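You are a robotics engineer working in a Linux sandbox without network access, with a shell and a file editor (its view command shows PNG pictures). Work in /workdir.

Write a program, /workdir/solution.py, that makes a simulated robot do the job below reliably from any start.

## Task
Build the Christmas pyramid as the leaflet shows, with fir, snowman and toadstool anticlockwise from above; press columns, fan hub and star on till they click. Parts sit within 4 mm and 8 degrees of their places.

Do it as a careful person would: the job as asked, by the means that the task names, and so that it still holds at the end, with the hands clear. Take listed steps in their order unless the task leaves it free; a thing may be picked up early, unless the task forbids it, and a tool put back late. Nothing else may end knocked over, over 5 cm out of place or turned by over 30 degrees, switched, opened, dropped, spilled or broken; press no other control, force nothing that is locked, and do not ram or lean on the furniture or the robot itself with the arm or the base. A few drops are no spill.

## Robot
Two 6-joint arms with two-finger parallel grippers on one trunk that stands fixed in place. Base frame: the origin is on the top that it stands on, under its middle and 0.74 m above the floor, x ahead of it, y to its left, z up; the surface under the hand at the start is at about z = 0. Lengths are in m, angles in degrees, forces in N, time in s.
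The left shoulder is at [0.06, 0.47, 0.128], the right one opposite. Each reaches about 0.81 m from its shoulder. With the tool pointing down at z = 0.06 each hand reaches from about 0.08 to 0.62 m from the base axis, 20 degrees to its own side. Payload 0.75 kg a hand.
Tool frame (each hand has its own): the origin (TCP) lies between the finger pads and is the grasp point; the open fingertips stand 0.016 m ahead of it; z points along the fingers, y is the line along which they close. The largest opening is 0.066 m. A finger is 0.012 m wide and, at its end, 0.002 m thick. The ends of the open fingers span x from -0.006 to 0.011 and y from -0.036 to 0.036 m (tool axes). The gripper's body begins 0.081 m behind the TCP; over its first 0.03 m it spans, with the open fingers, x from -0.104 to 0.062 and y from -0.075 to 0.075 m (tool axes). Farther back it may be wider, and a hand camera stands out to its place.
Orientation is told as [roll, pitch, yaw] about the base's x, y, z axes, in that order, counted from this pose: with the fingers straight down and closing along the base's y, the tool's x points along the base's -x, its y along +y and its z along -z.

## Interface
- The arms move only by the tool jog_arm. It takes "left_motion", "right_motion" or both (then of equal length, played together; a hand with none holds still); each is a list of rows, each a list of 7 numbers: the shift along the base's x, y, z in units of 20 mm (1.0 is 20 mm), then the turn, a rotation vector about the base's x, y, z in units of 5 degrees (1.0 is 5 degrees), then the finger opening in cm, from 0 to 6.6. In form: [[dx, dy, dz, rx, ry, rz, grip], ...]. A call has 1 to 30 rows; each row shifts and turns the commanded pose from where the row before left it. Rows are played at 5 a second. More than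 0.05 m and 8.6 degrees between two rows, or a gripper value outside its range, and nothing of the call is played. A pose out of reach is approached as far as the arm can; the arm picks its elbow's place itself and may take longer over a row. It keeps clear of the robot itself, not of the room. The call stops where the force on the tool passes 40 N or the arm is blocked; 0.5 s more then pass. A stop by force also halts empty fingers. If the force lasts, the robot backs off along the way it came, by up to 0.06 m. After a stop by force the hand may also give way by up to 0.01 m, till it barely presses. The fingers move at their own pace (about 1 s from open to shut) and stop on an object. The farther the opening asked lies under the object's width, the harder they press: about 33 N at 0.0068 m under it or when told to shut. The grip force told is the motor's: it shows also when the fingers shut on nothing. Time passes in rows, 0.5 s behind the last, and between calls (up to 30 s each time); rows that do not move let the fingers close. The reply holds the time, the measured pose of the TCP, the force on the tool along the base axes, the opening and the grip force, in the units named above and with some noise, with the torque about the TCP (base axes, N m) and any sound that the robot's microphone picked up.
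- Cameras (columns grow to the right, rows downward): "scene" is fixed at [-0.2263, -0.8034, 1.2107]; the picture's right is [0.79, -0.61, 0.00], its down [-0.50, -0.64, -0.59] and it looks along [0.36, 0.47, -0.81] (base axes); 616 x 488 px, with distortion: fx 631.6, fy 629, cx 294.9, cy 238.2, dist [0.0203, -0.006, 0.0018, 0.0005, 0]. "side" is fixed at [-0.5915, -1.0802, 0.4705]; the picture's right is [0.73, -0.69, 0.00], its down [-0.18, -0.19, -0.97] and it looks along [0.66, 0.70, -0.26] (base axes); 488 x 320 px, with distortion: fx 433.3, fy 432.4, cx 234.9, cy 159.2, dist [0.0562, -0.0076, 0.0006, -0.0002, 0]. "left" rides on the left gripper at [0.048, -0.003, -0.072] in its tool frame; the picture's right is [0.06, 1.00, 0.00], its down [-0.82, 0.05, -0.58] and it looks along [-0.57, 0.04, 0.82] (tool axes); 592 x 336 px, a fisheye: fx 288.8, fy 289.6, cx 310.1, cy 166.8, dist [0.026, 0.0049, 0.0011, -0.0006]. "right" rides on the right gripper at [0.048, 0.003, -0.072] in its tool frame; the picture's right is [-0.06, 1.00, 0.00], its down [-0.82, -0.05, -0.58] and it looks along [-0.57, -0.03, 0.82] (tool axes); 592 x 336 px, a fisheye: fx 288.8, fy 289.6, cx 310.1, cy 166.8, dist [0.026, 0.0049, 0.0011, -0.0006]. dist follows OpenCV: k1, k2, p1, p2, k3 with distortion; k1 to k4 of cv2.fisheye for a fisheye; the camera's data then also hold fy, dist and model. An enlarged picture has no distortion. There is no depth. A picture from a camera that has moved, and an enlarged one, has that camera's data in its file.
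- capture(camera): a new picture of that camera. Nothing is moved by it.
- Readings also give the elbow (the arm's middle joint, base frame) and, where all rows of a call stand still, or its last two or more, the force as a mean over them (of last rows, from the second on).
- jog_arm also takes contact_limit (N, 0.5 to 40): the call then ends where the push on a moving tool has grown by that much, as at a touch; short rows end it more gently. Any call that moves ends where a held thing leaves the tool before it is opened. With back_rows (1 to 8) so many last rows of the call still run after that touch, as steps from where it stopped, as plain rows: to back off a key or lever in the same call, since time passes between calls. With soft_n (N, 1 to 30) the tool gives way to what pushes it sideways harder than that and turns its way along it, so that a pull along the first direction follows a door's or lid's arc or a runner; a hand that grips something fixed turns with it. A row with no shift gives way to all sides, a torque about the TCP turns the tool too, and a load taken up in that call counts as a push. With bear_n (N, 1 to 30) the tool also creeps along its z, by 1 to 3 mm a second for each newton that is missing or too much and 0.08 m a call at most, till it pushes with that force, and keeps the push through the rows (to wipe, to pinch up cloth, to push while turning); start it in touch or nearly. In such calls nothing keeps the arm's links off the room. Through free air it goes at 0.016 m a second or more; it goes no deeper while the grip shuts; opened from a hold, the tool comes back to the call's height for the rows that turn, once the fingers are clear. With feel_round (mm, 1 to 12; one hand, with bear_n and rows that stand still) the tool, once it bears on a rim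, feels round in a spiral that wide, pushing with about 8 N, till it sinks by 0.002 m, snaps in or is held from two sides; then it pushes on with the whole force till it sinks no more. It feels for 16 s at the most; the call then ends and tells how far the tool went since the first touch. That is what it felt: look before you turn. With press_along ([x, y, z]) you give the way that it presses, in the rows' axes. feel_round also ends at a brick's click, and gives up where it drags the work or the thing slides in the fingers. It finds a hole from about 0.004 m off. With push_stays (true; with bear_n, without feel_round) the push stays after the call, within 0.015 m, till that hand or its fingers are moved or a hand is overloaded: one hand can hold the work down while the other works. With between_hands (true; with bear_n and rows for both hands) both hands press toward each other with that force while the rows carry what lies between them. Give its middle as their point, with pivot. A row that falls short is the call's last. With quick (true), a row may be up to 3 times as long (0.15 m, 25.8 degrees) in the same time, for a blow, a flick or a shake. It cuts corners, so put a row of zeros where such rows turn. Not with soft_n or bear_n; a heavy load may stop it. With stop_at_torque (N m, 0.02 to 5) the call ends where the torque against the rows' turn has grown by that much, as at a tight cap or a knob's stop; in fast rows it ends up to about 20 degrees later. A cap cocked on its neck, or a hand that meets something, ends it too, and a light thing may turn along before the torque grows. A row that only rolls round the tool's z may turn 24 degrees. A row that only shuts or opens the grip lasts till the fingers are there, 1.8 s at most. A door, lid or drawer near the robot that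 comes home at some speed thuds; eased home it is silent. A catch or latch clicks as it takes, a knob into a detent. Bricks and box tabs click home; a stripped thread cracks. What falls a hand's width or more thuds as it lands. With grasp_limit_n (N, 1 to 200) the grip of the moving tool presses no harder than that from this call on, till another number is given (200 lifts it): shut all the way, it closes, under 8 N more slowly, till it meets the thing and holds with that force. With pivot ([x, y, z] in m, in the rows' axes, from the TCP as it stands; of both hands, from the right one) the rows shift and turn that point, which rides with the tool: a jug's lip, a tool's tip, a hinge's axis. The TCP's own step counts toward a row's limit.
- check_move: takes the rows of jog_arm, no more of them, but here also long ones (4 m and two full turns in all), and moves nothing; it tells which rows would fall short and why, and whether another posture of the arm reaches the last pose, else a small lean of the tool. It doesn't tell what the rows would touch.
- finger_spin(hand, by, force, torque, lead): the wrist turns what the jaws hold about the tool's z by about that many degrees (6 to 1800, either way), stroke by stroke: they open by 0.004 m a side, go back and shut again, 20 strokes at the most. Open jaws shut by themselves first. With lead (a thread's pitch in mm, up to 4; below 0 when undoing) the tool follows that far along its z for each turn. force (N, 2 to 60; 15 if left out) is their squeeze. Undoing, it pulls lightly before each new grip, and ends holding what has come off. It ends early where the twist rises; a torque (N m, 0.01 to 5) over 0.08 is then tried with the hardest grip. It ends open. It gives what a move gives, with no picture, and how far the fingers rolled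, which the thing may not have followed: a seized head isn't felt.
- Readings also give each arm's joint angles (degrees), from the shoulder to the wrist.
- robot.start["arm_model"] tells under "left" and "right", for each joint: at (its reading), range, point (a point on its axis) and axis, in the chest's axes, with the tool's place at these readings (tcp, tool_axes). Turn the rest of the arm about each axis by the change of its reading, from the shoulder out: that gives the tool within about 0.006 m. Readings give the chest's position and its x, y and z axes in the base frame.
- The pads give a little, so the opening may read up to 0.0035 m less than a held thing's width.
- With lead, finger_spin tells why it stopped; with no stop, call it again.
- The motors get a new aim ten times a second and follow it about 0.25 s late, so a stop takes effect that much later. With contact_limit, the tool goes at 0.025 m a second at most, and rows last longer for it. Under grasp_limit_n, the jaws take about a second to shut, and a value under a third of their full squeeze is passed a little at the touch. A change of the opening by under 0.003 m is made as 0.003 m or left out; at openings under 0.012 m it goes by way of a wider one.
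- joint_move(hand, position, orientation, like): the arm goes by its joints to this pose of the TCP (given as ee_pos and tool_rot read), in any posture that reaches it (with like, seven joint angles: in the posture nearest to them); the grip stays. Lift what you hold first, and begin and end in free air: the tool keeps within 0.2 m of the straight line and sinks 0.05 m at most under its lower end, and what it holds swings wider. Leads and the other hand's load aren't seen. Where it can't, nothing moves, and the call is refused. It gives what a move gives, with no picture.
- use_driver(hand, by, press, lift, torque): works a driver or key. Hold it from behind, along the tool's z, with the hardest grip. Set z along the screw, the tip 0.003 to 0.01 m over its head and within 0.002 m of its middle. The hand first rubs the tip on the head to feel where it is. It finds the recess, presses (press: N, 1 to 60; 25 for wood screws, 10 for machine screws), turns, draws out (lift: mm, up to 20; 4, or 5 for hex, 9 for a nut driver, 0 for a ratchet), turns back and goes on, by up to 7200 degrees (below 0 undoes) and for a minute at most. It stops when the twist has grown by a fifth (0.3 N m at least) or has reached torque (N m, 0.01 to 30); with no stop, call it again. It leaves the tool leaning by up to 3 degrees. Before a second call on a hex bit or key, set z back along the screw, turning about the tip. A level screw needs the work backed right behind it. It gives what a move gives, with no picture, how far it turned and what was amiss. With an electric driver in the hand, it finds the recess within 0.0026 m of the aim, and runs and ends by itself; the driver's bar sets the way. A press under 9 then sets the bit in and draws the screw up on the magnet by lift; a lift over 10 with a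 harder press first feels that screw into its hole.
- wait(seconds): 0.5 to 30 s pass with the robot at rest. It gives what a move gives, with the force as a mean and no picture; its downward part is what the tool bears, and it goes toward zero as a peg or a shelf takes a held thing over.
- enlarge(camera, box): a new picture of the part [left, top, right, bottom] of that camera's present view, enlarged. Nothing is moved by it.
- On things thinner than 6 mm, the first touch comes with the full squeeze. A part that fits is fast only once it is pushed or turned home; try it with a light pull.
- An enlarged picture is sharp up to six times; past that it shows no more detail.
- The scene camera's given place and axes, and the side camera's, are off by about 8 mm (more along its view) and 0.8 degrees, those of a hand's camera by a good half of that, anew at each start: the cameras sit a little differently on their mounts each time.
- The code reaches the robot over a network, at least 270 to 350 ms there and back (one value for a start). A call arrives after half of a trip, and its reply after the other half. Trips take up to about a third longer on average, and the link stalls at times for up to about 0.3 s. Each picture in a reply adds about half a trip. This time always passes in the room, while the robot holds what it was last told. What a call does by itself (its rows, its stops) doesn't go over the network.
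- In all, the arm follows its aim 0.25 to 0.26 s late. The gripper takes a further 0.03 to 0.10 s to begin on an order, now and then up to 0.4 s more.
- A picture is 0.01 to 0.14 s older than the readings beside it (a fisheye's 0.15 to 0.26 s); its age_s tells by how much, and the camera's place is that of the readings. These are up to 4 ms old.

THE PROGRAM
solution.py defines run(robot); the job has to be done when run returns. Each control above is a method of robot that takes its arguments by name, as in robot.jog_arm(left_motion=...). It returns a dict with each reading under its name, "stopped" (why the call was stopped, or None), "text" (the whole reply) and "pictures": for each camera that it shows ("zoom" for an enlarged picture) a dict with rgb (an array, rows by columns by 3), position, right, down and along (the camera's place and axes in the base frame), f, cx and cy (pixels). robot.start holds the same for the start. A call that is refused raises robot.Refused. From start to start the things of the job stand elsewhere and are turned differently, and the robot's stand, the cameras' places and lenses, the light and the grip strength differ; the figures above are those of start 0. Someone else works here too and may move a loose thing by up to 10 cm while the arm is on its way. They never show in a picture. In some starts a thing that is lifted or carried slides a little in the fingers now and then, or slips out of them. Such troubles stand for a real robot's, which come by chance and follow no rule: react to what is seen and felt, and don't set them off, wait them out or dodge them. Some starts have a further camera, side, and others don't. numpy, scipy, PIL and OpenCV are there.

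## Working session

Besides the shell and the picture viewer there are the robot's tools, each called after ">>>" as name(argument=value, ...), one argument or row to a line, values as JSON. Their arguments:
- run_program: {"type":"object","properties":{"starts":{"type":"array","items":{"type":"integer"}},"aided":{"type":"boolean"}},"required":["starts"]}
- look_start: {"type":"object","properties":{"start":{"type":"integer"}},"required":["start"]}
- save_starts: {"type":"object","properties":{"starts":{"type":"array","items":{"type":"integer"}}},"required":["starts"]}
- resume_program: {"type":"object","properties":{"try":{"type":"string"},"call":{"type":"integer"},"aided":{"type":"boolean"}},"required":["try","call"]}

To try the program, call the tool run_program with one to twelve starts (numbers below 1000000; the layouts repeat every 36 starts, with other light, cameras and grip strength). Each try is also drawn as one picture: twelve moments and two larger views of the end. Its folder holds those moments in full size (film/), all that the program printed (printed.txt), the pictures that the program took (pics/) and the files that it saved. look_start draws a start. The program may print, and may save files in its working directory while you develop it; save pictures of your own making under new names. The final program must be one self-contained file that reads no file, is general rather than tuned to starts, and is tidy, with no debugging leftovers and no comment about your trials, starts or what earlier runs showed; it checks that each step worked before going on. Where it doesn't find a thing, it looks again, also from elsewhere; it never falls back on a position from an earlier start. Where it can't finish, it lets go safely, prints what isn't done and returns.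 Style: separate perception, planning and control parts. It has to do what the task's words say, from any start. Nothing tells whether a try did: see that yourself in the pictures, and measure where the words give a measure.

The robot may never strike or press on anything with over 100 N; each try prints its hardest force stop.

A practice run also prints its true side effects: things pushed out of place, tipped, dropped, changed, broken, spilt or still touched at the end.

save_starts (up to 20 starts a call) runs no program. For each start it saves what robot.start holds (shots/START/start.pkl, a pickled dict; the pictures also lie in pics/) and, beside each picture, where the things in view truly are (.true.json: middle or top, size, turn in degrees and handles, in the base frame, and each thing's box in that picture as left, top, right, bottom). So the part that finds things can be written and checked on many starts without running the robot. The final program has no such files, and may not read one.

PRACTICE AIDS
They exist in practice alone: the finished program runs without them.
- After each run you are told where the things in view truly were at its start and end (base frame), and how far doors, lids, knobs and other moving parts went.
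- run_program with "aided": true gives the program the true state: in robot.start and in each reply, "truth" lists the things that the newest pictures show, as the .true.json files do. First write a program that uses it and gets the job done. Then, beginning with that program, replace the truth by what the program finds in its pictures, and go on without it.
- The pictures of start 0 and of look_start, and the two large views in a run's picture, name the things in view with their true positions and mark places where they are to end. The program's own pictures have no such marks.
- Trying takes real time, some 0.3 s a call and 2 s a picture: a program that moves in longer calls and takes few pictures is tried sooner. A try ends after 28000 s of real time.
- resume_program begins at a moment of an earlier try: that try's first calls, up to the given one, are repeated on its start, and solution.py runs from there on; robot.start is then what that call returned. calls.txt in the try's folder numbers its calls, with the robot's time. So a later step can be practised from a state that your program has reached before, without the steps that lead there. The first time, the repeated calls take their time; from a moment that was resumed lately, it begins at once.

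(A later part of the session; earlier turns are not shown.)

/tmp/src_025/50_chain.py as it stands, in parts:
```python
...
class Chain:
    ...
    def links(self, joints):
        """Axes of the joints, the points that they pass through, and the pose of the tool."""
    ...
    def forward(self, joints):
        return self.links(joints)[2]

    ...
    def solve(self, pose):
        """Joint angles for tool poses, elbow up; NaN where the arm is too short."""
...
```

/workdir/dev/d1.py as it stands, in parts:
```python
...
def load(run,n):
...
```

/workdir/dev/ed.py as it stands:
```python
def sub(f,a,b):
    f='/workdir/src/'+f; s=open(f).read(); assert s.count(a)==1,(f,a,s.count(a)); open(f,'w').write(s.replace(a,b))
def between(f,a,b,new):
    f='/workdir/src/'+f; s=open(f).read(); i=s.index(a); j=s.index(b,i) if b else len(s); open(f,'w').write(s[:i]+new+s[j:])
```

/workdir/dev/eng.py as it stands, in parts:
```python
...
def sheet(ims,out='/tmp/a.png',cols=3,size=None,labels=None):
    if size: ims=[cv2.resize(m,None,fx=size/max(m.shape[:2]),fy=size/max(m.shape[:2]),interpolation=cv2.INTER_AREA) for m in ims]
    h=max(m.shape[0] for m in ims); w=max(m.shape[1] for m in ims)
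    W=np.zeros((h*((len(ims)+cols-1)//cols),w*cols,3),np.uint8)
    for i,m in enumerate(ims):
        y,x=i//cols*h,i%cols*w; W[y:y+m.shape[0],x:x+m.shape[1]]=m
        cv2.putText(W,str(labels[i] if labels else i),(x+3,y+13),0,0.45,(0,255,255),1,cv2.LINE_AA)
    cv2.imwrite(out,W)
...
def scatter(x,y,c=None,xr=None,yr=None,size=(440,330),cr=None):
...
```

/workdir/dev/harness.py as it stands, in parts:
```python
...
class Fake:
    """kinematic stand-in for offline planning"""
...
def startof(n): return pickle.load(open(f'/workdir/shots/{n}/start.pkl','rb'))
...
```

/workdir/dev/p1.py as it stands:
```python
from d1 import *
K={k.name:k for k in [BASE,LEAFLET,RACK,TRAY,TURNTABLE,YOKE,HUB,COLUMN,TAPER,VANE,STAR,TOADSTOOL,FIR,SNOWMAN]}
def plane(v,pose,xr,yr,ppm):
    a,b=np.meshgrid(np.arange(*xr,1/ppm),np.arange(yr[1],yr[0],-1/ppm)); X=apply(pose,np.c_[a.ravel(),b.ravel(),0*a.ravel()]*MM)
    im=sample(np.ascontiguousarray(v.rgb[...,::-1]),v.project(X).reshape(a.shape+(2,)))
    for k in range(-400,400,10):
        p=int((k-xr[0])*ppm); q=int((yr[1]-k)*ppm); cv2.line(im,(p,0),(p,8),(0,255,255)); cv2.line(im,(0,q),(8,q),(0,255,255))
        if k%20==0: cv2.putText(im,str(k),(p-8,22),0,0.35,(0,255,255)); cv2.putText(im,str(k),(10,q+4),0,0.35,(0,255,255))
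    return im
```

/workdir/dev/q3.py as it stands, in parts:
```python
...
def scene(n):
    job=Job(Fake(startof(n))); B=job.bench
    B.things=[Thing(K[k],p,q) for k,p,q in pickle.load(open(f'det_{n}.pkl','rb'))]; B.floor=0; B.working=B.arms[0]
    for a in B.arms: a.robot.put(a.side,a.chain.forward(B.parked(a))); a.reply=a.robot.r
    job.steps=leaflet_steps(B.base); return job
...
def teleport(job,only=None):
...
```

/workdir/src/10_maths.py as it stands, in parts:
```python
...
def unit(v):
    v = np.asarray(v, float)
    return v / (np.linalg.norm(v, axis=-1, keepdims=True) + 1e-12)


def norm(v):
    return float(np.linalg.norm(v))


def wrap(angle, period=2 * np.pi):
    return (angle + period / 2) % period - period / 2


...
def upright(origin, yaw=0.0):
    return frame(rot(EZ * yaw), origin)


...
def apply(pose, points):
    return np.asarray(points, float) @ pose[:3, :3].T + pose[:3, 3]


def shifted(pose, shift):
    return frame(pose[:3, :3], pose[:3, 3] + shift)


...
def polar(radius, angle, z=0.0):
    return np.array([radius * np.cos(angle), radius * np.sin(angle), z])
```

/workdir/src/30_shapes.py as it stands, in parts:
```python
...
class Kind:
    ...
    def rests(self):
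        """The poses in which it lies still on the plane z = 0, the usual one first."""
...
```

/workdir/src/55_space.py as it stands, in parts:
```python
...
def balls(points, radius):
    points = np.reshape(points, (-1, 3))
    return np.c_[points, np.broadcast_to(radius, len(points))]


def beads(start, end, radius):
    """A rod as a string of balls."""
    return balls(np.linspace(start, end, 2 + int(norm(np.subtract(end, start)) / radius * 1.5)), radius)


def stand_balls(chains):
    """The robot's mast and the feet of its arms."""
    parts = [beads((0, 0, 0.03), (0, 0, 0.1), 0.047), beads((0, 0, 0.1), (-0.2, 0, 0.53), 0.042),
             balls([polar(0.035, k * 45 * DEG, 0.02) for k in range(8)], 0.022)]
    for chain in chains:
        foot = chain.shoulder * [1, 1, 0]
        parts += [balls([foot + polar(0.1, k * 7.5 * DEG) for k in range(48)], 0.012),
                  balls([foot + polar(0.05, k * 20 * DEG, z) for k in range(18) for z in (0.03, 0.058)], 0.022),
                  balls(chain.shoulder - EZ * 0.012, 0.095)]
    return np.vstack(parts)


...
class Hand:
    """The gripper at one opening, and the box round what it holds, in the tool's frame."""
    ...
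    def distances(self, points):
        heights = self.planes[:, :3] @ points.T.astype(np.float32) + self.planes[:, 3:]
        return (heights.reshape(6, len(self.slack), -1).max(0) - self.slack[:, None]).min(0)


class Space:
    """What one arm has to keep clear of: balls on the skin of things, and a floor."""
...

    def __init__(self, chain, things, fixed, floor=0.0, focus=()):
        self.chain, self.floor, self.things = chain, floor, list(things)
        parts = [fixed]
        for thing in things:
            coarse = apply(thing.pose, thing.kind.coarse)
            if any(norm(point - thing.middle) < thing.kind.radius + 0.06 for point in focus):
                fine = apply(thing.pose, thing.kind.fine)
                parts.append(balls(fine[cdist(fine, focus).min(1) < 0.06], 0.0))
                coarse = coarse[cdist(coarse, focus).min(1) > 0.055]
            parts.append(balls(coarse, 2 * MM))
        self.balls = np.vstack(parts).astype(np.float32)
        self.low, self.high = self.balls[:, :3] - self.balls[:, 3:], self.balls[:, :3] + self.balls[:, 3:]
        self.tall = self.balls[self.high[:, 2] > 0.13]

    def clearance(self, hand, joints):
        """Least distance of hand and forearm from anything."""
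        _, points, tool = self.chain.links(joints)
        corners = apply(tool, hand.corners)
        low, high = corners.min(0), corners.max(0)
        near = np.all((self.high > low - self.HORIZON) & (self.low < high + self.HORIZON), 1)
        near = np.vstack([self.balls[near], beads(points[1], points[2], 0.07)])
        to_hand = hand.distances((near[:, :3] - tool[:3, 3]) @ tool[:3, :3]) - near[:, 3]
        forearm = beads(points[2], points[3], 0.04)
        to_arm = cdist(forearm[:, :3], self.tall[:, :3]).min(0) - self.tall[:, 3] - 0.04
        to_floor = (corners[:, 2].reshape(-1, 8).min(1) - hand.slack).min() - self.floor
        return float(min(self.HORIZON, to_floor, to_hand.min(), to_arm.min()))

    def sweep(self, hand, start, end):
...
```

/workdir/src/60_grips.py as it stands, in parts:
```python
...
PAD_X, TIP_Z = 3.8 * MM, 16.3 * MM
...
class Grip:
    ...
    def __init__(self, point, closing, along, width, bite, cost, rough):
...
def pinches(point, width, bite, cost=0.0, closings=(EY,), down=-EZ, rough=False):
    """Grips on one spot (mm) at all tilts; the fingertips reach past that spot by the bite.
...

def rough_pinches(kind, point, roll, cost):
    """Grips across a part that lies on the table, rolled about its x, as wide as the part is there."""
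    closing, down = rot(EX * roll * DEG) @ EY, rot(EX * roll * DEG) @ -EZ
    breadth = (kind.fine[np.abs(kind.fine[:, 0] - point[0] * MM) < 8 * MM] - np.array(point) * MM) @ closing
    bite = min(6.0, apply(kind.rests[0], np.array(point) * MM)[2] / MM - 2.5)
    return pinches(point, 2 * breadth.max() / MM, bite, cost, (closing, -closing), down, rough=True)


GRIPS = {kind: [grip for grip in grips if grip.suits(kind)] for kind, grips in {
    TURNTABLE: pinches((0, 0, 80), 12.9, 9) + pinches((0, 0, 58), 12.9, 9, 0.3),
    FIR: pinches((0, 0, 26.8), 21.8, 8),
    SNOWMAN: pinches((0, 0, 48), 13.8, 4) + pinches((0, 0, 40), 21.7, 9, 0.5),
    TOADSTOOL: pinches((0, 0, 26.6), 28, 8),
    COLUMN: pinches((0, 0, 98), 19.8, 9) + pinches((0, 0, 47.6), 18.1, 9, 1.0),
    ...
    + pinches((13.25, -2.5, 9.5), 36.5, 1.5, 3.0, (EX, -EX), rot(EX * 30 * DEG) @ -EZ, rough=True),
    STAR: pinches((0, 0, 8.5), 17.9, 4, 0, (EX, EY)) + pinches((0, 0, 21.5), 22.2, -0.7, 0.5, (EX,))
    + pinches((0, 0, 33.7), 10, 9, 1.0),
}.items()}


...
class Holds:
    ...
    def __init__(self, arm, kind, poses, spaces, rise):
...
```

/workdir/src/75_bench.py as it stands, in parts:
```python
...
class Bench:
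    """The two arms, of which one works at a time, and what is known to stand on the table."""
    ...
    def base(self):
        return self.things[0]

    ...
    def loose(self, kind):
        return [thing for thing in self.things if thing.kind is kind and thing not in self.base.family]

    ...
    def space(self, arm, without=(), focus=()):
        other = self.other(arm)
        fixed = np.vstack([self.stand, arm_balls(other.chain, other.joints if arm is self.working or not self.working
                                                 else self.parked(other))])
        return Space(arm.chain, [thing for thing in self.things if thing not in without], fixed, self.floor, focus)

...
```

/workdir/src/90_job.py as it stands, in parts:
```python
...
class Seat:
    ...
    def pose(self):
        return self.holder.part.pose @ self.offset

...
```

>>> run_program(
  starts=[0],
)

```text
start 0: the program ran to its end; ended at 172 s after 520 calls; force stops 0; side effects: none; picture: runs/027_start0/film.png
truly, at the start (base frame, m): round pyramid base middle [0.318, -0.042, 0.023], turned -90.0 degrees; spindle turntable middle [0.136, -0.144, 0.068], turned -100.0 degrees; little fir middle [0.082, -0.054, 0.028], turned 179.0 degrees; little snowman middle [0.164, -0.294, 0.026], turned -10.0 degrees; little toadstool middle [0.2, -0.526, 0.021], turned 90.0 degrees; thin taper middle [0.377, -0.455, 0.04], turned -94.0 degrees; thin taper middle [0.432, -0.459, 0.04], turned -94.0 degrees; thin taper middle [0.487, -0.462, 0.04], turned -94.0 degrees; three-armed yoke middle [0.374, -0.258, 0.006], turned -94.0 degrees; fan vane middle [0.237, 0.387, 0.008], turned -71.0 degrees; fan vane middle [0.427, 0.34, 0.03], turned 0.0 degrees;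 fan vane middle [0.123, 0.239, 0.008], turned 178.0 degrees; fan vane middle [0.429, 0.236, 0.008], turned 69.0 degrees; fan vane middle [0.267, 0.268, 0.008], turned 153.0 degrees; fan vane middle [0.464, 0.425, 0.008], turned 10.0 degrees; turned column middle [0.38, -0.399, 0.078], turned -94.0 degrees
truly, at the end (base frame, m): round pyramid base middle [0.318, -0.042, 0.023], turned -90.0 degrees; spindle turntable middle [0.136, -0.144, 0.068], turned -100.0 degrees; little fir middle [0.082, -0.054, 0.028], turned 179.0 degrees; little snowman middle [0.164, -0.294, 0.026], turned -10.0 degrees; little toadstool middle [0.2, -0.526, 0.021], turned 90.0 degrees; thin taper middle [0.377, -0.455, 0.04], turned -94.0 degrees; thin taper middle [0.432, -0.459, 0.04], turned -94.0 degrees; thin taper middle [0.487, -0.462, 0.04], turned -94.0 degrees; three-armed yoke middle [0.374, -0.258, 0.006], turned -94.0 degrees; fan vane middle [0.237, 0.387, 0.008], turned -71.0 degrees; fan vane middle [0.427, 0.34, 0.03], turned 0.0 degrees; fan vane middle [0.123, 0.239, 0.008], turned 178.0 degrees; fan vane middle [0.429, 0.236, 0.008], turned 69.0 degrees; fan vane middle [0.267, 0.268, 0.008], turned 153.0 degrees; fan vane middle [0.464, 0.425, 0.008], turned 10.0 degrees; turned column middle [0.38, -0.399, 0.078], turned -94.0 degrees
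520 169
```

```bash
cd /workdir/dev && cat > k6.py <<'E'
from p1 import *
import re,collections
out=pickle.load(open('/workdir/runs/027_start0/probe.pkl','rb')); B=Bench(Fake(startof(0))); c=B.arms[1].chain
print(collections.Counter(re.sub(r'[\d]+\.[\d]+','#',t)[:95] for s,e,g,t in out).most_common(8))
foot=c.shoulder*[1,1,0]
def feats(T,g):
    q=c.solve(T); _,p,_=c.links(q); h=Hand(g); loc=lambda b:(b[:,:3]-T[:3,3])@T[:3,:3]
    big=balls(c.shoulder-EZ*0.012,0.095); ring=balls([foot+polar(0.1,k*7.5*DEG) for k in range(48)],0.012)
    ua=beads(p[1],p[2],.07)
    return np.r_[(h.distances(loc(big))-.095).min()*1e3,(h.distances(loc(ring))-.012).min()*1e3,(h.distances(loc(ua))-.07).min()*1e3,q/DEG,norm((T[:3,3]-foot)[:2])*1e3,T[2,3]*1e3,np.arccos(-T[2,2])/DEG]
H=[];F=[]
for s,e,g,t in out:
    m=re.search(r"fall short: row 7 \(row 7: the arm would meet the robot's body; short by ([\d.]+) m and ([\d.]+)",t)
    if m: H.append(np.r_[feats(shifted(e,unit((s-e)[:3,3])*float(m[1])),g),float(m[1])*1e3])
    elif t.startswith('every'): F.append(feats(e,g))
H=np.array(H);F=np.array(F); print(len(H),len(F)); np.set_printoptions(precision=0,suppress=True,linewidth=200)
print(H[np.argsort(-H[:,0])][:40]); print(np.percentile(F[:,0],[0,5,20,50,80]), np.percentile(H[:,0],[0,5,20,50,80,95]) if len(H) else '')
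E
timeout 100 python3 k6.py
```

```text
[("right hand would fall short: row 7 (row 7: the arm would meet the robot's body; short by # m an", 350), ('every row is in reach', 169), ("right hand would fall short: row 6, 7 (row 6: the arm would meet the robot's body; short by # m", 1)]
350 169
[[  14.   32.   16.   -4.   16.  131.  -18.   92.  -12.  156.   51.   60.   19.]
 [  12.   31.   23.  -45.    8.  133.    9.   88.    7.  144.   53.   50.    5.]
 [  12.   33.    1.  -56.   14.  132.   20.   92. -167.  156.   57.   60.   15.]
 [  10.   21.   -7.  -29.    3.  138.  -10.   78.  170.  144.   36.   40.   14.]
 [   9.   77.   31.  -66.    2.  134.   26.   77.   28.  202.   55.   40.   56.]
 [   9.   43.   34.  -66.   13.  133.   23.   81.   17.  181.   29.   50.   33.]
 [   9.   20.    0.  -18.   19.  131.  -17.   89.  170.  153.   34.   60.   15.]
 [   8.   23.    0.  -12.   19.  131.  -18.   89.  170.  154.   34.   60.   23.]
 [   8.   28.   15.   63.    3.  147.  -43.   70.  154.  187.   35.   50.   35.]
 [   7.   20.  -10.  -24.    3.  138.   11.   77. -169.  144.   36.   40.    4.]
 [   6.   32.    8.  -11.   19.  134.   28.   94. -167.  157.   56.   70.    6.]
 [   6.   31.   12.  -65.    5.  146.   45.   79. -157.  186.   57.   60.   33.]
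 [   5.   18.  -12.   52.    3.  139.  -12.   77.  168.  145.   36.   40.   15.]
 [   4.   35.   17.   23.    9.  133.   15.   87.   12.  155.   53.   50.    8.]
 [   3.   26.   16.   14.    8.  134.  -12.   87.  -10.  142.   53.   50.    7.]
 [   2.   24.    3.   13.    9.  134.   11.   86. -171.  143.   48.   50.   12.]
 [   2.   35.   -9.   55.    7.  134.  -16.   88.  167.  150.   59.   50.    9.]
 [   2.   28.   28.   33.   11.  133.   12.   85.   10.  151.   42.   50.   22.]
 [   1.   27.    4.  -16.   15.  133.  -21.   90.  167.  156.   47.   60.   31.]
 [   1.   31.   18.  -64.   -7.  149.   38.   66.   36.  180.   43.   40.   28.]
 [   1.   28.   15.   63.   -3.  148.  -36.   65.  -31.  178.   31.   40.   30.]
 [   1.   39.   26.   23.  -17.  151.   34.   59. -127.  185.   48.   30.   40.]
 [   1.   40.   26.  -30.  -17.  151.   24.   53.   58.  179.   33.   20.   25.]
 [   1.   22.   13.   17.    2.  149.  -42.   70.  155.  180.   35.   50.   33.]
 [   1.   32.   26.   29.  -11.  151.   33.   58.   44.  179.   32.   30.   38.]
 [   1.   47.   26.  -43.  -20.  151.   24.   55.   64.  181.   46.   20.   23.]
 [   0.   34.   24.  -12.  -11.  150.  -32.   59.  -43.  178.   32.   30.   40.]
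 [   0.   34.   13.   23.    8.  133.   16.   87.   13.  156.   53.   50.    7.]
 [  -0.   38.   25.   28.  -18.  152.   26.   52. -114.  183.   36.   20.   39.]
 [  -0.   44.   25.   22.  -20.  152.   13.   49.   81.  180.   34.   10.   41.]
 [  -0.   48.   25.  -40.  -18.  150.   12.   52.   64.  178.   34.   10.   44.]
 [  -0.   41.   25.  -51.  -16.  151.   32.   61. -131.  180.   48.   30.   42.]
 [  -0.   33.   25.   55.  -12.  150.  -32.   60.  136.  177.   36.   30.   43.]
 [  -0.   26.   12.    8.   -0.  147.  -40.   73.  153.  178.   48.   50.   25.]
 [  -1.   44.   24.  -18.  -20.  152.  -13.   50.  100.  179.   36.   10.   43.]
 [  -1.   48.   24.  -39.  -19.  150.   23.   57.   59.  177.   46.   20.   23.]
 [  -1.   70.   25.  -66.   -3.  135.   20.   72.   31.  203.   57.   30.   51.]
 [  -1.   49.   24.   32.  -21.  151.    0.   50.  -83.  178.   35.    0.   41.]
 [  -1.   31.   15.   66.   -4.  148.  -35.   66.  148.  176.   36.   40.   36.]
 [  -1.   49.   24.  -35.  -21.  151.    0.   50.  -91.  176.   35.    0.   42.]]
[-43. -33. -24. -13.  -1.] [-42. -31. -22. -12.  -3.   2.]
```

```bash
cd /workdir/dev && cat > k7.py <<'E'
from k6 import *
np.set_printoptions(precision=0,suppress=True,linewidth=200)
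print('FREE small r'); print(F[np.argsort(F[:,9])][:25])
print('HIT small r'); print(H[np.argsort(H[:,9])][:25])
a=np.vstack([H[:,:12]]); 
sheet([scatter(H[:,8],H[:,9],H[:,11],(-180,180),(110,220)),scatter(F[:,8],F[:,9],F[:,11],(-180,180),(110,220)),scatter(H[:,3],H[:,0],H[:,11],(-80,80),(-50,20)),scatter(H[:,8],H[:,0],H[:,11],(-180,180),(-50,20))],labels=['hit roll-r','free roll-r','hit waist-clear','hit roll-clear'])
E
timeout 100 python3 k7.py | tail -53; grep -n "def scatter" -A12 *.py | head -30;  grep -n "def sheet" -A10 eng.py
```

```text
[-43. -33. -24. -13.  -1.] [-42. -31. -22. -12.  -3.   2.]
FREE small r
[[ -31.   24.  -22.   51.  -18.  148.   -4.   69.  170.  127.   48.   20.]
 [ -29.   22.   -2.  -25.  -26.  153.   -1.   63.   -3.  127.   47.   10.]
 [ -42.   35.  -31.  -48.  -29.  151.    3.   67. -168.  127.   61.   10.]
 [ -26.   23.    1.   62.  -25.  152.   -0.   63.   -2.  130.   47.   10.]
 [ -19.   12.   10.   -2.  -14.  149.    4.   65.    7.  131.   33.   20.]
 [ -17.   38.  -20.   41.  -19.  146.   -4.   72.  171.  131.   61.   20.]
 [ -25.   36.    4.   59.  -18.  146.    3.   72.    6.  132.   58.   20.]
 [ -17.   38.  -20.  -56.  -19.  146.    4.   72. -171.  132.   61.   20.]
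 [ -23.   23.    4.   32.  -24.  152.    1.   63.    2.  133.   47.   10.]
 [ -12.   15.   21.  -53.    4.  139.    5.   77.    4.  134.   31.   40.]
 [ -30.   26.  -19.  -34.  -16.  147.   -5.   69.  169.  134.   48.   20.]
 [ -32.   17.   -7.   19.  -31.  158.    0.   53.    2.  134.   35.    0.]
 [ -24.   23.    3.   37.  -24.  152.    2.   62.    9.  135.   47.   10.]
 [ -43.   31.  -20.    7.  -46.  160.    1.   56.   -4.  135.   61.   10.]
 [ -12.   22.  -24.  -62.   -9.  144.   11.   74. -165.  136.   48.   30.]
 [ -10.   34.    2.   62.   -2.  138.   -8.   83.  171.  137.   60.   40.]
 [ -19.   35.    5.   -1.   -9.  142.    6.   77.    9.  137.   57.   30.]
 [ -29.   35.   -2.  -15.  -26.  150.   -3.   66.  -14.  137.   59.   10.]
 [ -17.   13.   10.    5.  -21.  153.   -1.   59.   -4.  137.   34.   10.]
 [  -2.   27.   16.   -5.    2.  138.   -4.   80.   -4.  137.   43.   40.]
 [  -7.   17.   24.    6.   -4.  143.    3.   71.    4.  137.   32.   30.]
 [ -16.   39.   12.   -1.   -8.  141.   -3.   77.   -4.  138.   57.   30.]
 [  -8.   18.   25.   49.    5.  138.    4.   77.    4.  138.   31.   40.]
 [ -21.   24.    6.  -31.  -23.  151.   -2.   62.  -10.  138.   47.   10.]
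 [ -28.   36.   -1.   25.  -26.  150.   -3.   66.  -14.  139.   59.   10.]]
HIT small r
[[ -33.   19.   -8.   34.  -34.  157.    0.   57.  -10.  135.   47.    0.    4.]
 [ -15.   32.   -4.   -5.   -2.  139.   10.   83. -169.  136.   60.   40.    6.]
 [ -29.   26.  -17.  -15.  -16.  147.    5.   68. -168.  137.   48.   20.    7.]
 [ -42.   36.  -29.  -28.  -27.  150.   -4.   66.  163.  137.   61.   10.   15.]
 [  -9.   26.  -21.   57.   -8.  143.  -10.   74.  166.  138.   48.   30.    4.]
 [  -3.   25.   -6.  -10.    0.  139.   10.   80. -170.  139.   48.   40.   13.]
 [ -29.   23.   -2.    8.  -24.  151.    4.   62.   18.  140.   47.   10.   13.]
 [ -25.   23.   -0.   -9.  -30.  157.    0.   52.    2.  141.   35.    0.    9.]
 [  -9.   17.   24.   25.    5.  138.   -6.   77.   -6.  141.   31.   40.    7.]
 [  -6.   37.  -21.   20.  -10.  142.  -10.   77.  165.  141.   61.   30.   17.]
 [ -42.   37.  -30.   18.  -26.  149.   -4.   66.  159.  142.   61.   10.   10.]
 [  -3.   16.  -12.   20.    2.  140.  -14.   76.  167.  142.   36.   40.    7.]
 [   3.   26.   16.   14.    8.  134.  -12.   87.  -10.  142.   53.   50.    7.]
 [ -30.   21.   -5.   10.  -32.  156.    0.   56.  -17.  142.   47.    0.    8.]
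 [   2.   24.    3.   13.    9.  134.   11.   86. -171.  143.   48.   50.   12.]
 [ -24.   37.   -6.   59.  -19.  146.  -10.   70.  156.  143.   61.   20.   12.]
 [  -5.   23.   -2.   19.    8.  135.  -14.   85.  169.  144.   48.   50.   10.]
 [  12.   31.   23.  -45.    8.  133.    9.   88.    7.  144.   53.   50.    5.]
 [ -34.   23.   -7.  -17.  -23.  151.   -5.   61.  -23.  144.   47.   10.    9.]
 [  10.   21.   -7.  -29.    3.  138.  -10.   78.  170.  144.   36.   40.   14.]
 [ -31.   27.  -22.  -11.  -15.  146.    8.   68. -163.  144.   48.   20.   23.]
 [   7.   20.  -10.  -24.    3.  138.   11.   77. -169.  144.   36.   40.    4.]
 [   5.   18.  -12.   52.    3.  139.  -12.   77.  168.  145.   36.   40.   15.]
 [ -22.   14.    7.   27.  -12.  147.    8.   64.   17.  145.   33.   20.   11.]
 [ -28.   25.    1.  -16.  -14.  146.   -8.   67.  -19.  146.   46.   20.    7.]]
eng.py:28:def scatter(x,y,c=None,xr=None,yr=None,size=(440,330),cr=None):
eng.py-29-    x,y=np.array(x),np.array(y); xr=xr or (x.min(),x.max()); yr=yr or (y.min(),y.max()); im=np.full((size[1],size[0],3),255,np.uint8)
eng.py-30-    c=np.zeros(len(x)) if c is None else np.array(c,float); cr=cr or (c.min(),c.max()+1e-9)
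eng.py-31-    cols=cv2.applyColorMap((np.clip((c-cr[0])/(cr[1]-cr[0]),0,1)*255).astype(np.uint8)[:,None],cv2.COLORMAP_JET)[:,0]
eng.py-32-    X=lambda v:int(35+(v-xr[0])/(xr[1]-xr[0])*(size[0]-45)); Y=lambda v:int(size[1]-18-(v-yr[0])/(yr[1]-yr[0])*(size[1]-28))
eng.py-33-    for v in np.linspace(*xr,6): cv2.line(im,(X(v),0),(X(v),size[1]),(220,)*3); cv2.putText(im,f'{v:.3g}',(X(v)-14,size[1]-3),0,.35,(0,0,0))
eng.py-34-    for v in np.linspace(*yr,6): cv2.line(im,(0,Y(v)),(size[0],Y(v)),(220,)*3); cv2.putText(im,f'{v:.3g}',(0,Y(v)+3),0,.35,(0,0,0))
eng.py-35-    for a,b,k in zip(x,y,cols): cv2.circle(im,(X(a),Y(b)),2,tuple(map(int,k)),-1)
eng.py-36-    return im
18:def sheet(ims,out='/tmp/a.png',cols=3,size=None,labels=None):
19-    if size: ims=[cv2.resize(m,None,fx=size/max(m.shape[:2]),fy=size/max(m.shape[:2]),interpolation=cv2.INTER_AREA) for m in ims]
20-    h=max(m.shape[0] for m in ims); w=max(m.shape[1] for m in ims)
21-    W=np.zeros((h*((len(ims)+cols-1)//cols),w*cols,3),np.uint8)
22-    for i,m in enumerate(ims):
23-        y,x=i//cols*h,i%cols*w; W[y:y+m.shape[0],x:x+m.shape[1]]=m
24-        cv2.putText(W,str(labels[i] if labels else i),(x+3,y+13),0,0.45,(0,255,255),1,cv2.LINE_AA)
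25-    cv2.imwrite(out,W)
26-def loadpic(path):
27-    p=json.load(open(path[:-4]+'.json')); p['rgb']=cv2.imread(path)[...,::-1].copy(); return p
28-def scatter(x,y,c=None,xr=None,yr=None,size=(440,330),cr=None):
```

View /tmp/a.png

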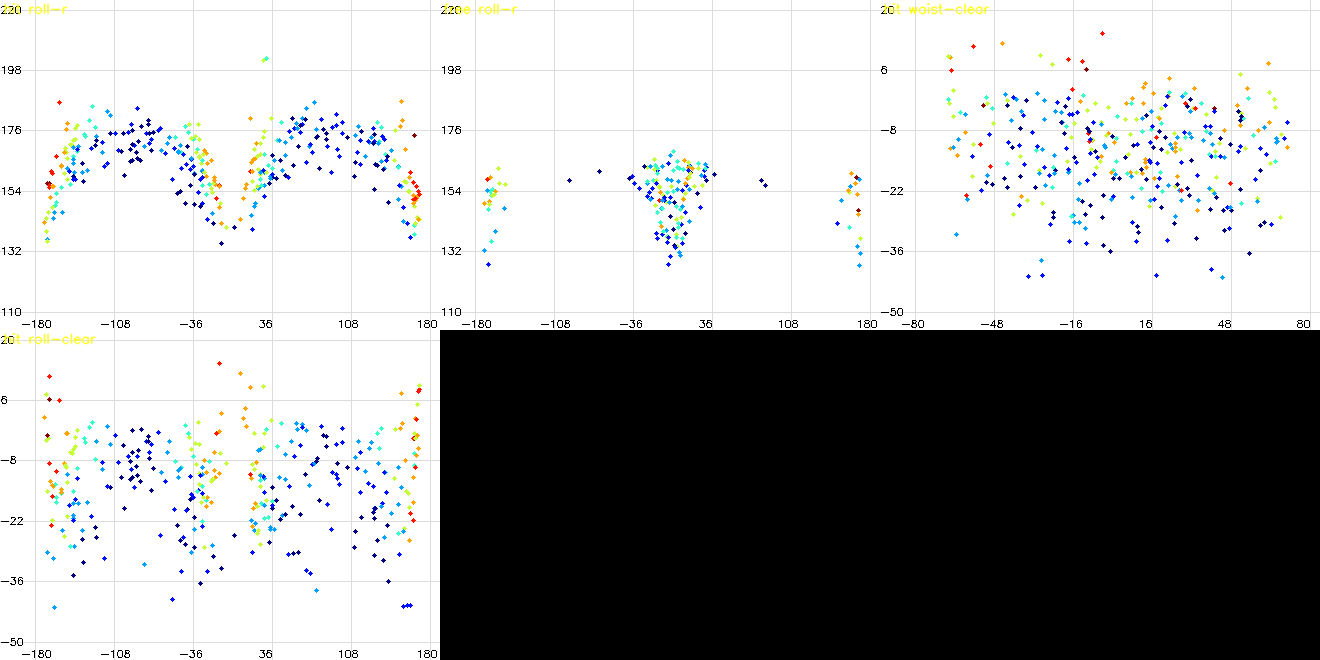

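```bash
cd /workdir/dev && cat > k8.py <<'E'
from p1 import *
import re
from scipy.optimize import least_squares
out=pickle.load(open('/workdir/runs/027_start0/probe.pkl','rb')); B=Bench(Fake(startof(0))); c=B.arms[1].chain; foot=c.shoulder*[1,1,0]
H=[];F=[]
for s,e,g,t in out:
    m=re.search(r"fall short: row 7 \(row 7: the arm would meet the robot's body; short by ([\d.]+) m and ([\d.]+)",t)
    if m: H.append((shifted(e,unit((s-e)[:3,3])*float(m[1])-foot),g))
    elif t.startswith('every'): F.append((shifted(e,-foot),g))
TH=np.array([h[0] for h in H]); gH=np.array([h[1] for h in H])*1e3; TF=np.array([h[0] for h in F]); gF=np.array([h[1] for h in F])*1e3
TH[:,:3,3]*=1e3; TF[:,:3,3]*=1e3
def pts(T,g,x,y,z,k):
    return [T[:,:3,3]+T[:,:3,0]*x+T[:,:3,1]*(s*(y+k*g/2))[:,None]+T[:,:3,2]*z for s in (1,-1)]
def m1(p,T,g):
    x,y,z,k,x0,zc,R=p
    return np.min([np.linalg.norm(P-[x0,0,zc],axis=1) for P in pts(T,g,x,y,z,k)],0)-R
def m2(p,T,g):
    x,y,z,y2,z2,k,x0,za,zb,R,dR=p
    d=[]
    for u in np.linspace(0,1,9):
        for P in pts(T,g,x,y+(y2-y)*u,z+(z2-z)*u,k):
            d.append(np.sqrt((P[:,0]-x0)**2+P[:,1]**2+(P[:,2]-np.clip(P[:,2],za,zb))**2)-dR*u)
    return np.min(d,0)-R
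np.set_printoptions(precision=1,suppress=True,linewidth=200)
for m,p0 in ((m1,[0,45,-30,0,0,60,125]),(m2,[0,36,10,60,-60,0,0,30,90,125,0]),(m2,[0,5,10,20,-60,1,0,30,90,125,0]),(m2,[0,36,10,60,-60,0,0,0,40,135,0])):
    r=least_squares(m,p0,args=(TH,gH),loss='soft_l1',f_scale=2); e=m(r.x,TH,gH)
    print(r.x,'res',np.percentile(e,[0,5,25,50,75,95,100]),'free',np.percentile(m(r.x,TF,gF),[0,5,25]))
w=np.arctan2(TH[:,1,3],TH[:,0,3])/DEG
sheet([scatter(w,e,TH[:,2,3],(-80,80),(-15,15)),scatter(gH,e,TH[:,2,3],(20,45),(-15,15)),scatter(np.arccos(-TH[:,2,2])/DEG,e,TH[:,2,3],(0,80),(-15,15))])
E
timeout 200 python3 k8.py
```

```text
[  0.3  32.1 -31.   -0.4  -9.   18.5 164.7] res [-15.5  -7.3  -2.7   0.1   2.6   6.6  39.2] free [-15.3 -11.8  -2.9]
[    1.3    36.3    10.3    30.4   -46.3    -0.1    -6.7 -2402.1    33.3   130.2    31.6] res [-15.   -6.2  -2.2   0.    2.3   5.2  42.3] free [-14.3  -9.4  -2.5]
[  1.3  36.4  10.5  30.4 -46.3  -0.1  -6.7  -3.2  33.3 130.   31.7] res [-15.   -6.2  -2.2   0.    2.3   5.2  42.3] free [-14.2  -9.4  -2.5]
[  1.3  36.4   9.8  30.8 -46.6  -0.1  -6.7 148.9  32.6 130.8  31.3] res [-15.1  -6.1  -2.2   0.    2.3   5.2  42.3] free [-14.3  -9.3  -2.5]
```

View /tmp/a.png

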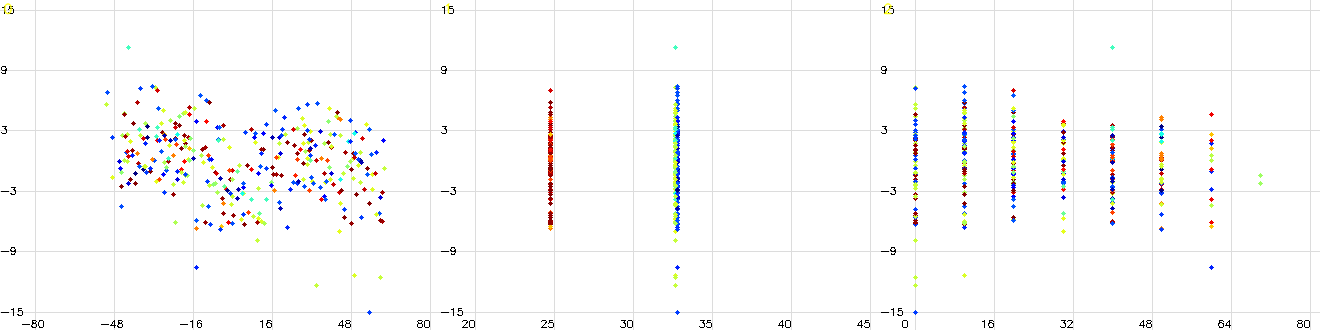

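```bash
cd /workdir/dev && cat > k9.py <<'E'
from p1 import *
import re
from scipy.optimize import minimize
out=pickle.load(open('/workdir/runs/027_start0/probe.pkl','rb')); B=Bench(Fake(startof(0))); c=B.arms[1].chain; foot=c.shoulder*[1,1,0]
bad=[];ok=[]
for s,e,g,t in out:
    m=re.search(r"fall short: row 7 \(row 7: the arm would meet the robot's body; short by ([\d.]+) m and ([\d.]+)",t)
    if abs(c.solve(e)[0])>60*DEG and c.solve(e)[0]<0: continue
    if m: ok.append(shifted(e,unit((s-e)[:3,3])*float(m[1])-foot)); bad.append(shifted(e,-foot)); 
    elif t.startswith('every'): ok.append(shifted(e,-foot))
ok=np.array(ok);bad=np.array(bad); ok[:,:3,3]*=1e3; bad[:,:3,3]*=1e3
np.set_printoptions(precision=1,suppress=True,linewidth=200)
def cone(p,T):
    y1,z1,y2,z2,x0,sl,R=p; d=[]
    for y,z in ((y1,z1),(y2,z2)):
        for s in (1,-1):
            P=T[:,:3,3]+T[:,:3,1]*s*y+T[:,:3,2]*z; d.append((np.hypot(P[:,0]-x0,P[:,1])-R)*np.cos(sl/57.3)+P[:,2]*np.sin(sl/57.3))
    return np.min(d,0)
def ball(p,T):
    y,z,x0,zc,R=p
    return np.min([np.linalg.norm(T[:,:3,3]+T[:,:3,1]*s*y+T[:,:3,2]*z-[x0,0,zc],axis=1) for s in (1,-1)],0)-R
def ball2(p,T):
    y,z,y2,z2,dR,x0,zc,R=p
    return np.minimum(ball([y,z,x0,zc,R],T),ball([y2,z2,x0,zc,R+dR],T))
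for m,p0 in ((cone,[35,16,58,-50,0,25,135]),(ball,[26,-31,-9,18,158]),(ball2,[35,10,40,-50,20,-9,18,130])):
    f=lambda p: np.logaddexp(0,-m(p,ok)/1.5).sum()+np.logaddexp(0,m(p,bad)/1.5).sum()
    r=minimize(f,p0,method='Powell'); r=minimize(f,r.x,method='Nelder-Mead',options=dict(maxiter=5000))
    print(m.__name__,r.x,round(r.fun),'bad',np.percentile(m(r.x,bad),[90,97,99,100]),'ok',np.percentile(m(r.x,ok),[0,1,3,10]))
    H,Fr=pickle.load(open('probe_hits.pkl','rb')); H=[h for h in H if not np.isnan(h[0]).any() and h[0][0]/DEG<75]
    T=np.array([shifted(c.forward(h[0]),-foot) for h in H]); T[:,:3,3]*=1e3; R=[]
    for h,t,d in zip(H,T,m(r.x,T)):
        _,p,G=c.links(h[0]); hd=Hand(h[1]/100); ua=beads(p[1],p[2],.07); R.append([d,(hd.distances((ua[:,:3]-G[:3,3])@G[:3,:3])-.07).min()*1e3,*(h[0]/DEG),*t[:3,3]])
    R=np.array(R); print(R[np.minimum(R[:,0],R[:,1])>10].round())
E
timeout 300 python3 k9.py
```

```text
cone [  29.8  -16.3   32.  -111.1    1.3   10.9  143.6] 146 bad [-0.8  4.2  8.2  9.2] ok [-5.3 -3.4 -1.2  1.9]
[[  11.   20.   20.  -23.  150.    0.   54.  -81.  162.   61.   45.]
 [ 220.   82.   73.   13.  127.   83.   50.  -96.  -31.  415.   68.]
 [  33.   21.   70.   -7.  153.  -55.   62.  147.  190.   99.   51.]
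 [  19.   26.   41.   10.  129.  -12.   95.  115.  138.   64.   74.]
 [ 287.   93.   73.   29.   94.   44.   69.   47.    8.  457.   46.]
 [ 306.  102.   68.   35.   98.   80.   63. -126.   20.  515.   49.]
 [  14.   24.   22.  -21.  152.   -0.   47.   85.  167.   67.   31.]
 [  22.   21.   52.  -15.  149.  -24.   55.   98.  157.   93.   36.]
 [  64.   17.   66.  -15.  154.  -70.   62.  -76.  230.  107.   96.]
 [ 288.  134.   69.   31.   97.   57.   68. -108.   15.  463.   43.]
 [ 275.   98.   69.   32.   98.   62.   78.   30.  -12.  447.   58.]]
ball [ 29.9 -16.9   1.1  35.3 135.2] 142 bad [-1.   4.5  7.9  9. ] ok [-5.6 -3.  -0.9  2.1]
[[  10.   20.   20.  -23.  150.    0.   54.  -81.  162.   61.   45.]
 [ 264.   82.   73.   13.  127.   83.   50.  -96.  -31.  415.   68.]
 [ 127.   51.   72.  -66.  131.    6.   76.   96.   26.  147.  276.]
 [ 103.   29.   74.  -65.  153.  -40.   48.  -46.  144.  156.  206.]
 [  47.   21.   70.   -7.  153.  -55.   62.  147.  190.   99.   51.]
 [  24.   26.   41.   10.  129.  -12.   95.  115.  138.   64.   74.]
 [ 291.   93.   73.   29.   94.   44.   69.   47.    8.  457.   46.]
 [ 348.  102.   68.   35.   98.   80.   63. -126.   20.  515.   49.]
 [  14.   24.   22.  -21.  152.   -0.   47.   85.  167.   67.   31.]
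 [  22.   21.   52.  -15.  149.  -24.   55.   98.  157.   93.   36.]
 [ 109.   17.   66.  -15.  154.  -70.   62.  -76.  230.  107.   96.]
 [  10.   12.   38.   -7.  139.   -7.   76.  -63.  137.   75.   58.]
 [ 299.  134.   69.   31.   97.   57.   68. -108.   15.  463.   43.]
 [ 281.   98.   69.   32.   98.   62.   78.   30.  -12.  447.   58.]]
ball2 [ 32.4   2.1  30.7 -32.8  15.8   1.9  39.6 122.2] 122 bad [-1.2  4.1  5.5  6.7] ok [-4.1 -2.4 -0.6  2.4]
[[ 252.   82.   73.   13.  127.   83.   50.  -96.  -31.  415.   68.]
 [ 126.   51.   72.  -66.  131.    6.   76.   96.   26.  147.  276.]
 [  93.   29.   74.  -65.  153.  -40.   48.  -46.  144.  156.  206.]
 [  37.   21.   70.   -7.  153.  -55.   62.  147.  190.   99.   51.]
 [  16.   26.   41.   10.  129.  -12.   95.  115.  138.   64.   74.]
 [ 286.   93.   73.   29.   94.   44.   69.   47.    8.  457.   46.]
 [ 336.  102.   68.   35.   98.   80.   63. -126.   20.  515.   49.]
 [  10.   24.   22.  -21.  152.   -0.   47.   85.  167.   67.   31.]
 [  19.   21.   52.  -15.  149.  -24.   55.   98.  157.   93.   36.]
 [  98.   17.   66.  -15.  154.  -70.   62.  -76.  230.  107.   96.]
 [ 292.  134.   69.   31.   97.   57.   68. -108.   15.  463.   43.]
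 [ 274.   98.   69.   32.   98.   62.   78.   30.  -12.  447.   58.]]
```

```bash
cd /workdir/dev && cat > e1.py <<'E'
from ed import *
sub('55_space.py','''                  balls(chain.shoulder - EZ * 0.012, 0.095)]''','''                  balls(chain.shoulder - EZ * 0.012, 0.07)]''')
sub('55_space.py','''    def __init__(self, chain, things, fixed, floor=0.0, focus=()):
        self.chain, self.floor, self.things = chain, floor, list(things)''','''    def __init__(self, arm, things, fixed, floor=0.0, focus=()):
        self.arm, self.chain, self.floor, self.things = arm, arm.chain, floor, list(things)''')
sub('55_space.py','''        return float(min(self.HORIZON, to_floor, to_hand.min(), to_arm.min()))
''','''        to_foot = self.to_foot(self.arm.aim(joints)) if self.to_foot(tool) < 2 * self.HORIZON else np.inf
        return float(min(self.HORIZON, to_floor, to_hand.min(), to_arm.min(), to_foot))

    def to_foot(self, command):
        """How far a commanded pose is from the zone round the arm's foot that the robot keeps its fingers out of."""
        fingers = apply(command, [(0, 0.03, -0.017), (0, -0.03, -0.017)])
        return np.linalg.norm(fingers - self.chain.shoulder + EZ * 0.093, axis=1).min() - 0.139
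''')
sub('75_bench.py','return Space(arm.chain, [thing','return Space(arm, [thing')
between('60_grips.py','def rough_pinches(','GRIPS = {','''def rough_pinches(kind, point, roll, cost, axis=EX, across=EY):
    """Grips across a part that lies on the table, rolled about its long axis, as wide as the part is there."""
    closing, rest = rot(axis * roll * DEG) @ across, kind.rests[0]
    near = kind.fine / MM - point
    width = 2 * (near[np.abs(near @ axis) < 8] @ closing).max()
    lean = abs(rest[2, :3] @ closing)
    bite = min(6.0, (apply(rest, np.array(point) * MM)[2] / MM - 2 - (width / 2 + 6) * lean) / np.sqrt(1 - lean ** 2))
    down = unit(closing * (rest[2, :3] @ closing) - rest[2, :3])
    return pinches(point, width, bite, cost, (closing, -closing), down, rough=True)


''')
sub('60_grips.py','''    + pinches((0, 0, 33.7), 10, 9, 1.0),''','''    + pinches((0, 0, 33.7), 10, 9, 1.0)
    + [grip for roll, cost in ((-31, 5), (-23, 3), (9, 3), (17, 5))
       for grip in rough_pinches(STAR, (0, 0, 7), roll, cost, EZ, EX)],''')
sub('60_grips.py','STAR: pinches((0, 0, 8.5), 17.9, 4, 0, (EX, EY)) +','STAR: pinches((0, 0, 8.5), 17.9, 4, 0, (EX,)) +')
E
cat ed.py; python3 e1.py; grep -n "Space(" ../src/*.py *.py | grep -v "^../src/55"; cat > q9.py <<'E'
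from q5 import *
np.set_printoptions(precision=2,suppress=True,linewidth=200)
for k in (VANE,STAR):
    print(sorted({(round(g.width*1e3,1),round(g.point[0]*1e3),round(float((TIP_Z-g.pad[2])*1e3),1),round(float(np.arcsin(abs(k.rests[0][2,:3]@g.pose[:3,1]))/DEG))) for g in GRIPS[k] if g.rough}))
for n in (0,1,2,3,4,5,7,10):
    j=scene(n); b=j.bench; print(n,b.base.pose[:2,3]*1e3,{k.name:sorted(round(norm((t.middle-b.base.middle)[:2])*1e3) for t in b.loose(k))[:2] for k in (STAR,HUB,VANE,YOKE)})
job=scene(1); print(teleport(job,[FIR]))
E
timeout 300 python3 q9.py
```

```text
def sub(f,a,b):
    f='/workdir/src/'+f; s=open(f).read(); assert s.count(a)==1,(f,a,s.count(a)); open(f,'w').write(s.replace(a,b))
def between(f,a,b,new):
    f='/workdir/src/'+f; s=open(f).read(); i=s.index(a); j=s.index(b,i) if b else len(s); open(f,'w').write(s[:i]+new+s[j:])
../src/75_bench.py:38:        return Space(arm, [thing for thing in self.things if thing not in without], fixed, self.floor, focus)
e1.py:15:sub('75_bench.py','return Space(arm.chain, [thing','return Space(arm, [thing')
[(np.float64(13.0), 15, 6.0, 19), (np.float64(15.2), 15, 6.0, 2), (np.float64(32.1), 42, 6.0, 5), (36.5, 13, 1.5, 12), (np.float64(41.1), 58, 5.1, 3)]
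[(np.float64(17.8), 0, 3.9, 16), (np.float64(17.9), 0, 1.9, 24)]
0 [321.4  -42.56] {'star': [172], 'hub': [230], 'vane': [300, 315], 'yoke': [202]}
1 [291.26  72.85] {'star': [184], 'hub': [257], 'vane': [209, 292], 'yoke': [274]}
2 [376.7   26.55] {'star': [195], 'hub': [312], 'vane': [176, 283], 'yoke': [270]}
3 [347.76  16.06] {'star': [196], 'hub': [280], 'vane': [234, 264], 'yoke': [236]}
4 [380.3   16.83] {'star': [222], 'hub': [272], 'vane': [170, 334], 'yoke': [230]}
5 [377.93  42.66] {'star': [190], 'hub': [290], 'vane': [204, 217], 'yoke': [211]}
7 [341.23   4.41] {'star': [252], 'hub': [289], 'vane': [188, 279], 'yoke': [215]}
10 [334.84  25.8 ] {'star': [199], 'hub': [183], 'vane': [185, 192], 'yoke': [241]}
['fi*:r10^c1', 'fi:l20vc0']
```

```bash
cd /workdir/dev && cat > q10.py <<'E'
from q5 import *
rng=np.random.default_rng(int(sys.argv[1]))
for k in range(14):
    n=[0,1,2,3,4,5,7,10][k%8]; job=scene(n); b=job.bench; st=b.loose(STAR)[0]; c=b.base.pose[:3,3]*[1,1,0]; d=(st.middle-c)*[1,1,0]; c=c+unit(d)*rng.uniform(.165,.2); yaw=rng.uniform(0,360)
    st.pose=upright(c,yaw*DEG)@shifted(STAR.rests[0],-apply(STAR.rests[0],STAR.middle)*[1,1,0])
    print(n,round(norm((c-b.base.middle)[:2])*1e3),round(wrap(yaw*DEG-np.arctan2(d[1],d[0]))/DEG),teleport(job,[STAR]),flush=True)
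E
(timeout 560 python3 q10.py 0 > /tmp/o1.txt 2>&1 &) ; timeout 560 python3 q3.py 0 1 2 3 4 5 7 10; cat /tmp/o1.txt
```

```text
{'turntable': (35, 0), 'fir': (19, 0), 'snowman': (37, 0), 'toadstool': (19, 0), 'column': (38, 0), 'taper': (38, 0), 'yoke': (43, 0), 'hub': (19, 0), 'vane': (138, 88), 'star': (106, 70)} [(9.8, np.float64(0.01)), (9.8, np.float64(0.015)), (np.float64(13.0), np.float64(0.015)), (np.float64(15.2), np.float64(0.015)), (np.float64(32.1), np.float64(0.042)), (36.5, np.float64(0.01325)), (np.float64(41.1), np.float64(0.058))]
0 tu:r20vc0 sn:r20vc0 to:r20^c3 fi:r30vc1 co:r20vc0 co:r20vc0 co:r20vc0 ta:r10^c4 ta:r10vc0 ta:r10vc0 yo:r0vc1 hu:l30vc1 va:l20vc0 va:l40vc1 va:l40vc4 turn-40 va:l20vc1 va*:l20vc3 va:l30vc2 va*:l40^Rc10 turn-60 va:l20vc1 st:l60^c5
1 tu:r20vc0 sn:r40vc1 to*:r10vc0 to:l20vc0 fi:r30^c2 co:r30vc2 co:r30vc0 co:r20vc0 ta*:r20vc0 ta:l20vc0 ta:r10^c3 ta:r10vc0 yo:r20vc1 hu:l0vc1 va:l10vc0 va:l0vc1 va:l10vc1 va:l0vc1 va:l10vc2 va*:l35vRc4 va:l0^c1 FAIL star
2 tu:l20vc0 to:r50vc3 fi:r30^c5 sn:r20vc0 co:r50vc2 co:r30vc0 co:r20vc0 ta*:r20vc0 ta:l20vc0 ta:r40vc1 ta:r20vc0 yo:r20vc2 hu:l30vc1 va:l20vc0 va:l30vc1 va:l20vc3 va*:l22vRc3 va:l30vc1 va*:l49vRc5 va:r20vc2 va*:l30^Rc8 va:l30vc3 st*:l90vc8(4s) st:l60vc5
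3 tu:r20vc0 sn:l30vc1 to:r20^c5 fi:r20vc0 co:r30vc0 co:r30vc0 co:r20vc0 ta*:r20vc0 ta:l10vc0 ta:r10vc0 ta:r10vc0 yo:r10vc2 hu:l20vc1 va:l20vc1 va:l30vc1 va:l20vc2 va:l20^c3 va:l30^c6 va*:l35vRc5 va:l30vc2 st*:l90^c8 st:l60^c4
4 tu:r20vc0 fi:r40vc2 sn:r30vc2 to:r20vc0 co:r30vc0 co:r30vc0 co:r20vc0 ta*:r10vc0 ta:l20vc0 ta:r20vc0 ta:r10vc0 yo:r20vc2 hu:l20vc1 va:l10vc2 va:l30vc2 va:l30vc3 va:l30^c4 va:l30vc5 va*:l37vRc5 va:r30vc3 st*:l90vc7 st:l60^c4
5 tu:r30vc0 sn:r40vc1 to:r30vc9 fi:r20vc0 co:r50vc2 co:r30vc0 co:r20vc0 ta*:r20vc0 ta:l20vc0 ta:r40vc1 ta:r20vc0 yo:r20vc3 hu:l20vc1 va:l30vc1 va:l20vc2 va:l30vc3 va*:l41^Rc4 va:l30vc1 va*:l41^Rc4 va:l20vc1 va*:l40vRc5 va:l30vc2 st*:l80vc10 st:l60^c5
7 tu:r20vc0 sn:r30vc1 to:r20vc3 fi:r20vc0 co:r30vc0 co:r30vc0 co:r20vc0 ta*:r30vc1 ta:l10vc0 ta:r10vc0 ta:r10vc0 yo:r10vc1 hu:l20vc1 va:l30vc1 va:l10vc2 va:l30vc3 va:l30vc4 va:l20^c4 va*:l35vRc4 va:l30vc1 st*:l100^Rc13 st:l60vc5
10 tu:r20vc0 to:l40vc1 fi:l50vc3 sn:r20vc0 co:r30vc0 co:r30vc0 co:r20vc0 ta*:r20vc0 ta:l20vc0 ta:r10vc0 ta:r10vc0 yo:r20vc2 hu:l10vc1 va:l20vc1 va:l20vc1 va:l10vc2 va*:l35vRc4 va:l20vc1 va*:l40vc2 va:l30vc2 FAIL vane
0 187 9 ['st*:l100vRc11(3s)', 'st:l60vc4']
1 166 10 ['st:r60vc5']
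2 193 -152 ['st*:l90^c7(4s)', 'st:l60vc4']
3 186 141 ['st*:l90^c7(3s)', 'st:l60^c4']
4 184 169 ['st*:l110^Rc12(4s)', 'st:l60^c4']
5 194 -170 ['FAIL star']
7 195 -143 ['st*:l100vRc11(3s)', 'st:l60vc5']
10 190 9 ['st*:l80^c9(4s)', 'st:l50^c5']
0 195 107 ['st*:l90vc8(4s)', 'st:l60^c4']
1 175 157 ['FAIL star']
2 166 -76 ['st*:l100vRc11(6s)', 'st:l60vc4']
3 188 112 ['st*:l90^Rc12(4s)', 'st:l50^c4']
4 187 -30 ['st*:l90^Rc12(3s)', 'st:l60^c4']
5 200 -177 ['FAIL star']
```

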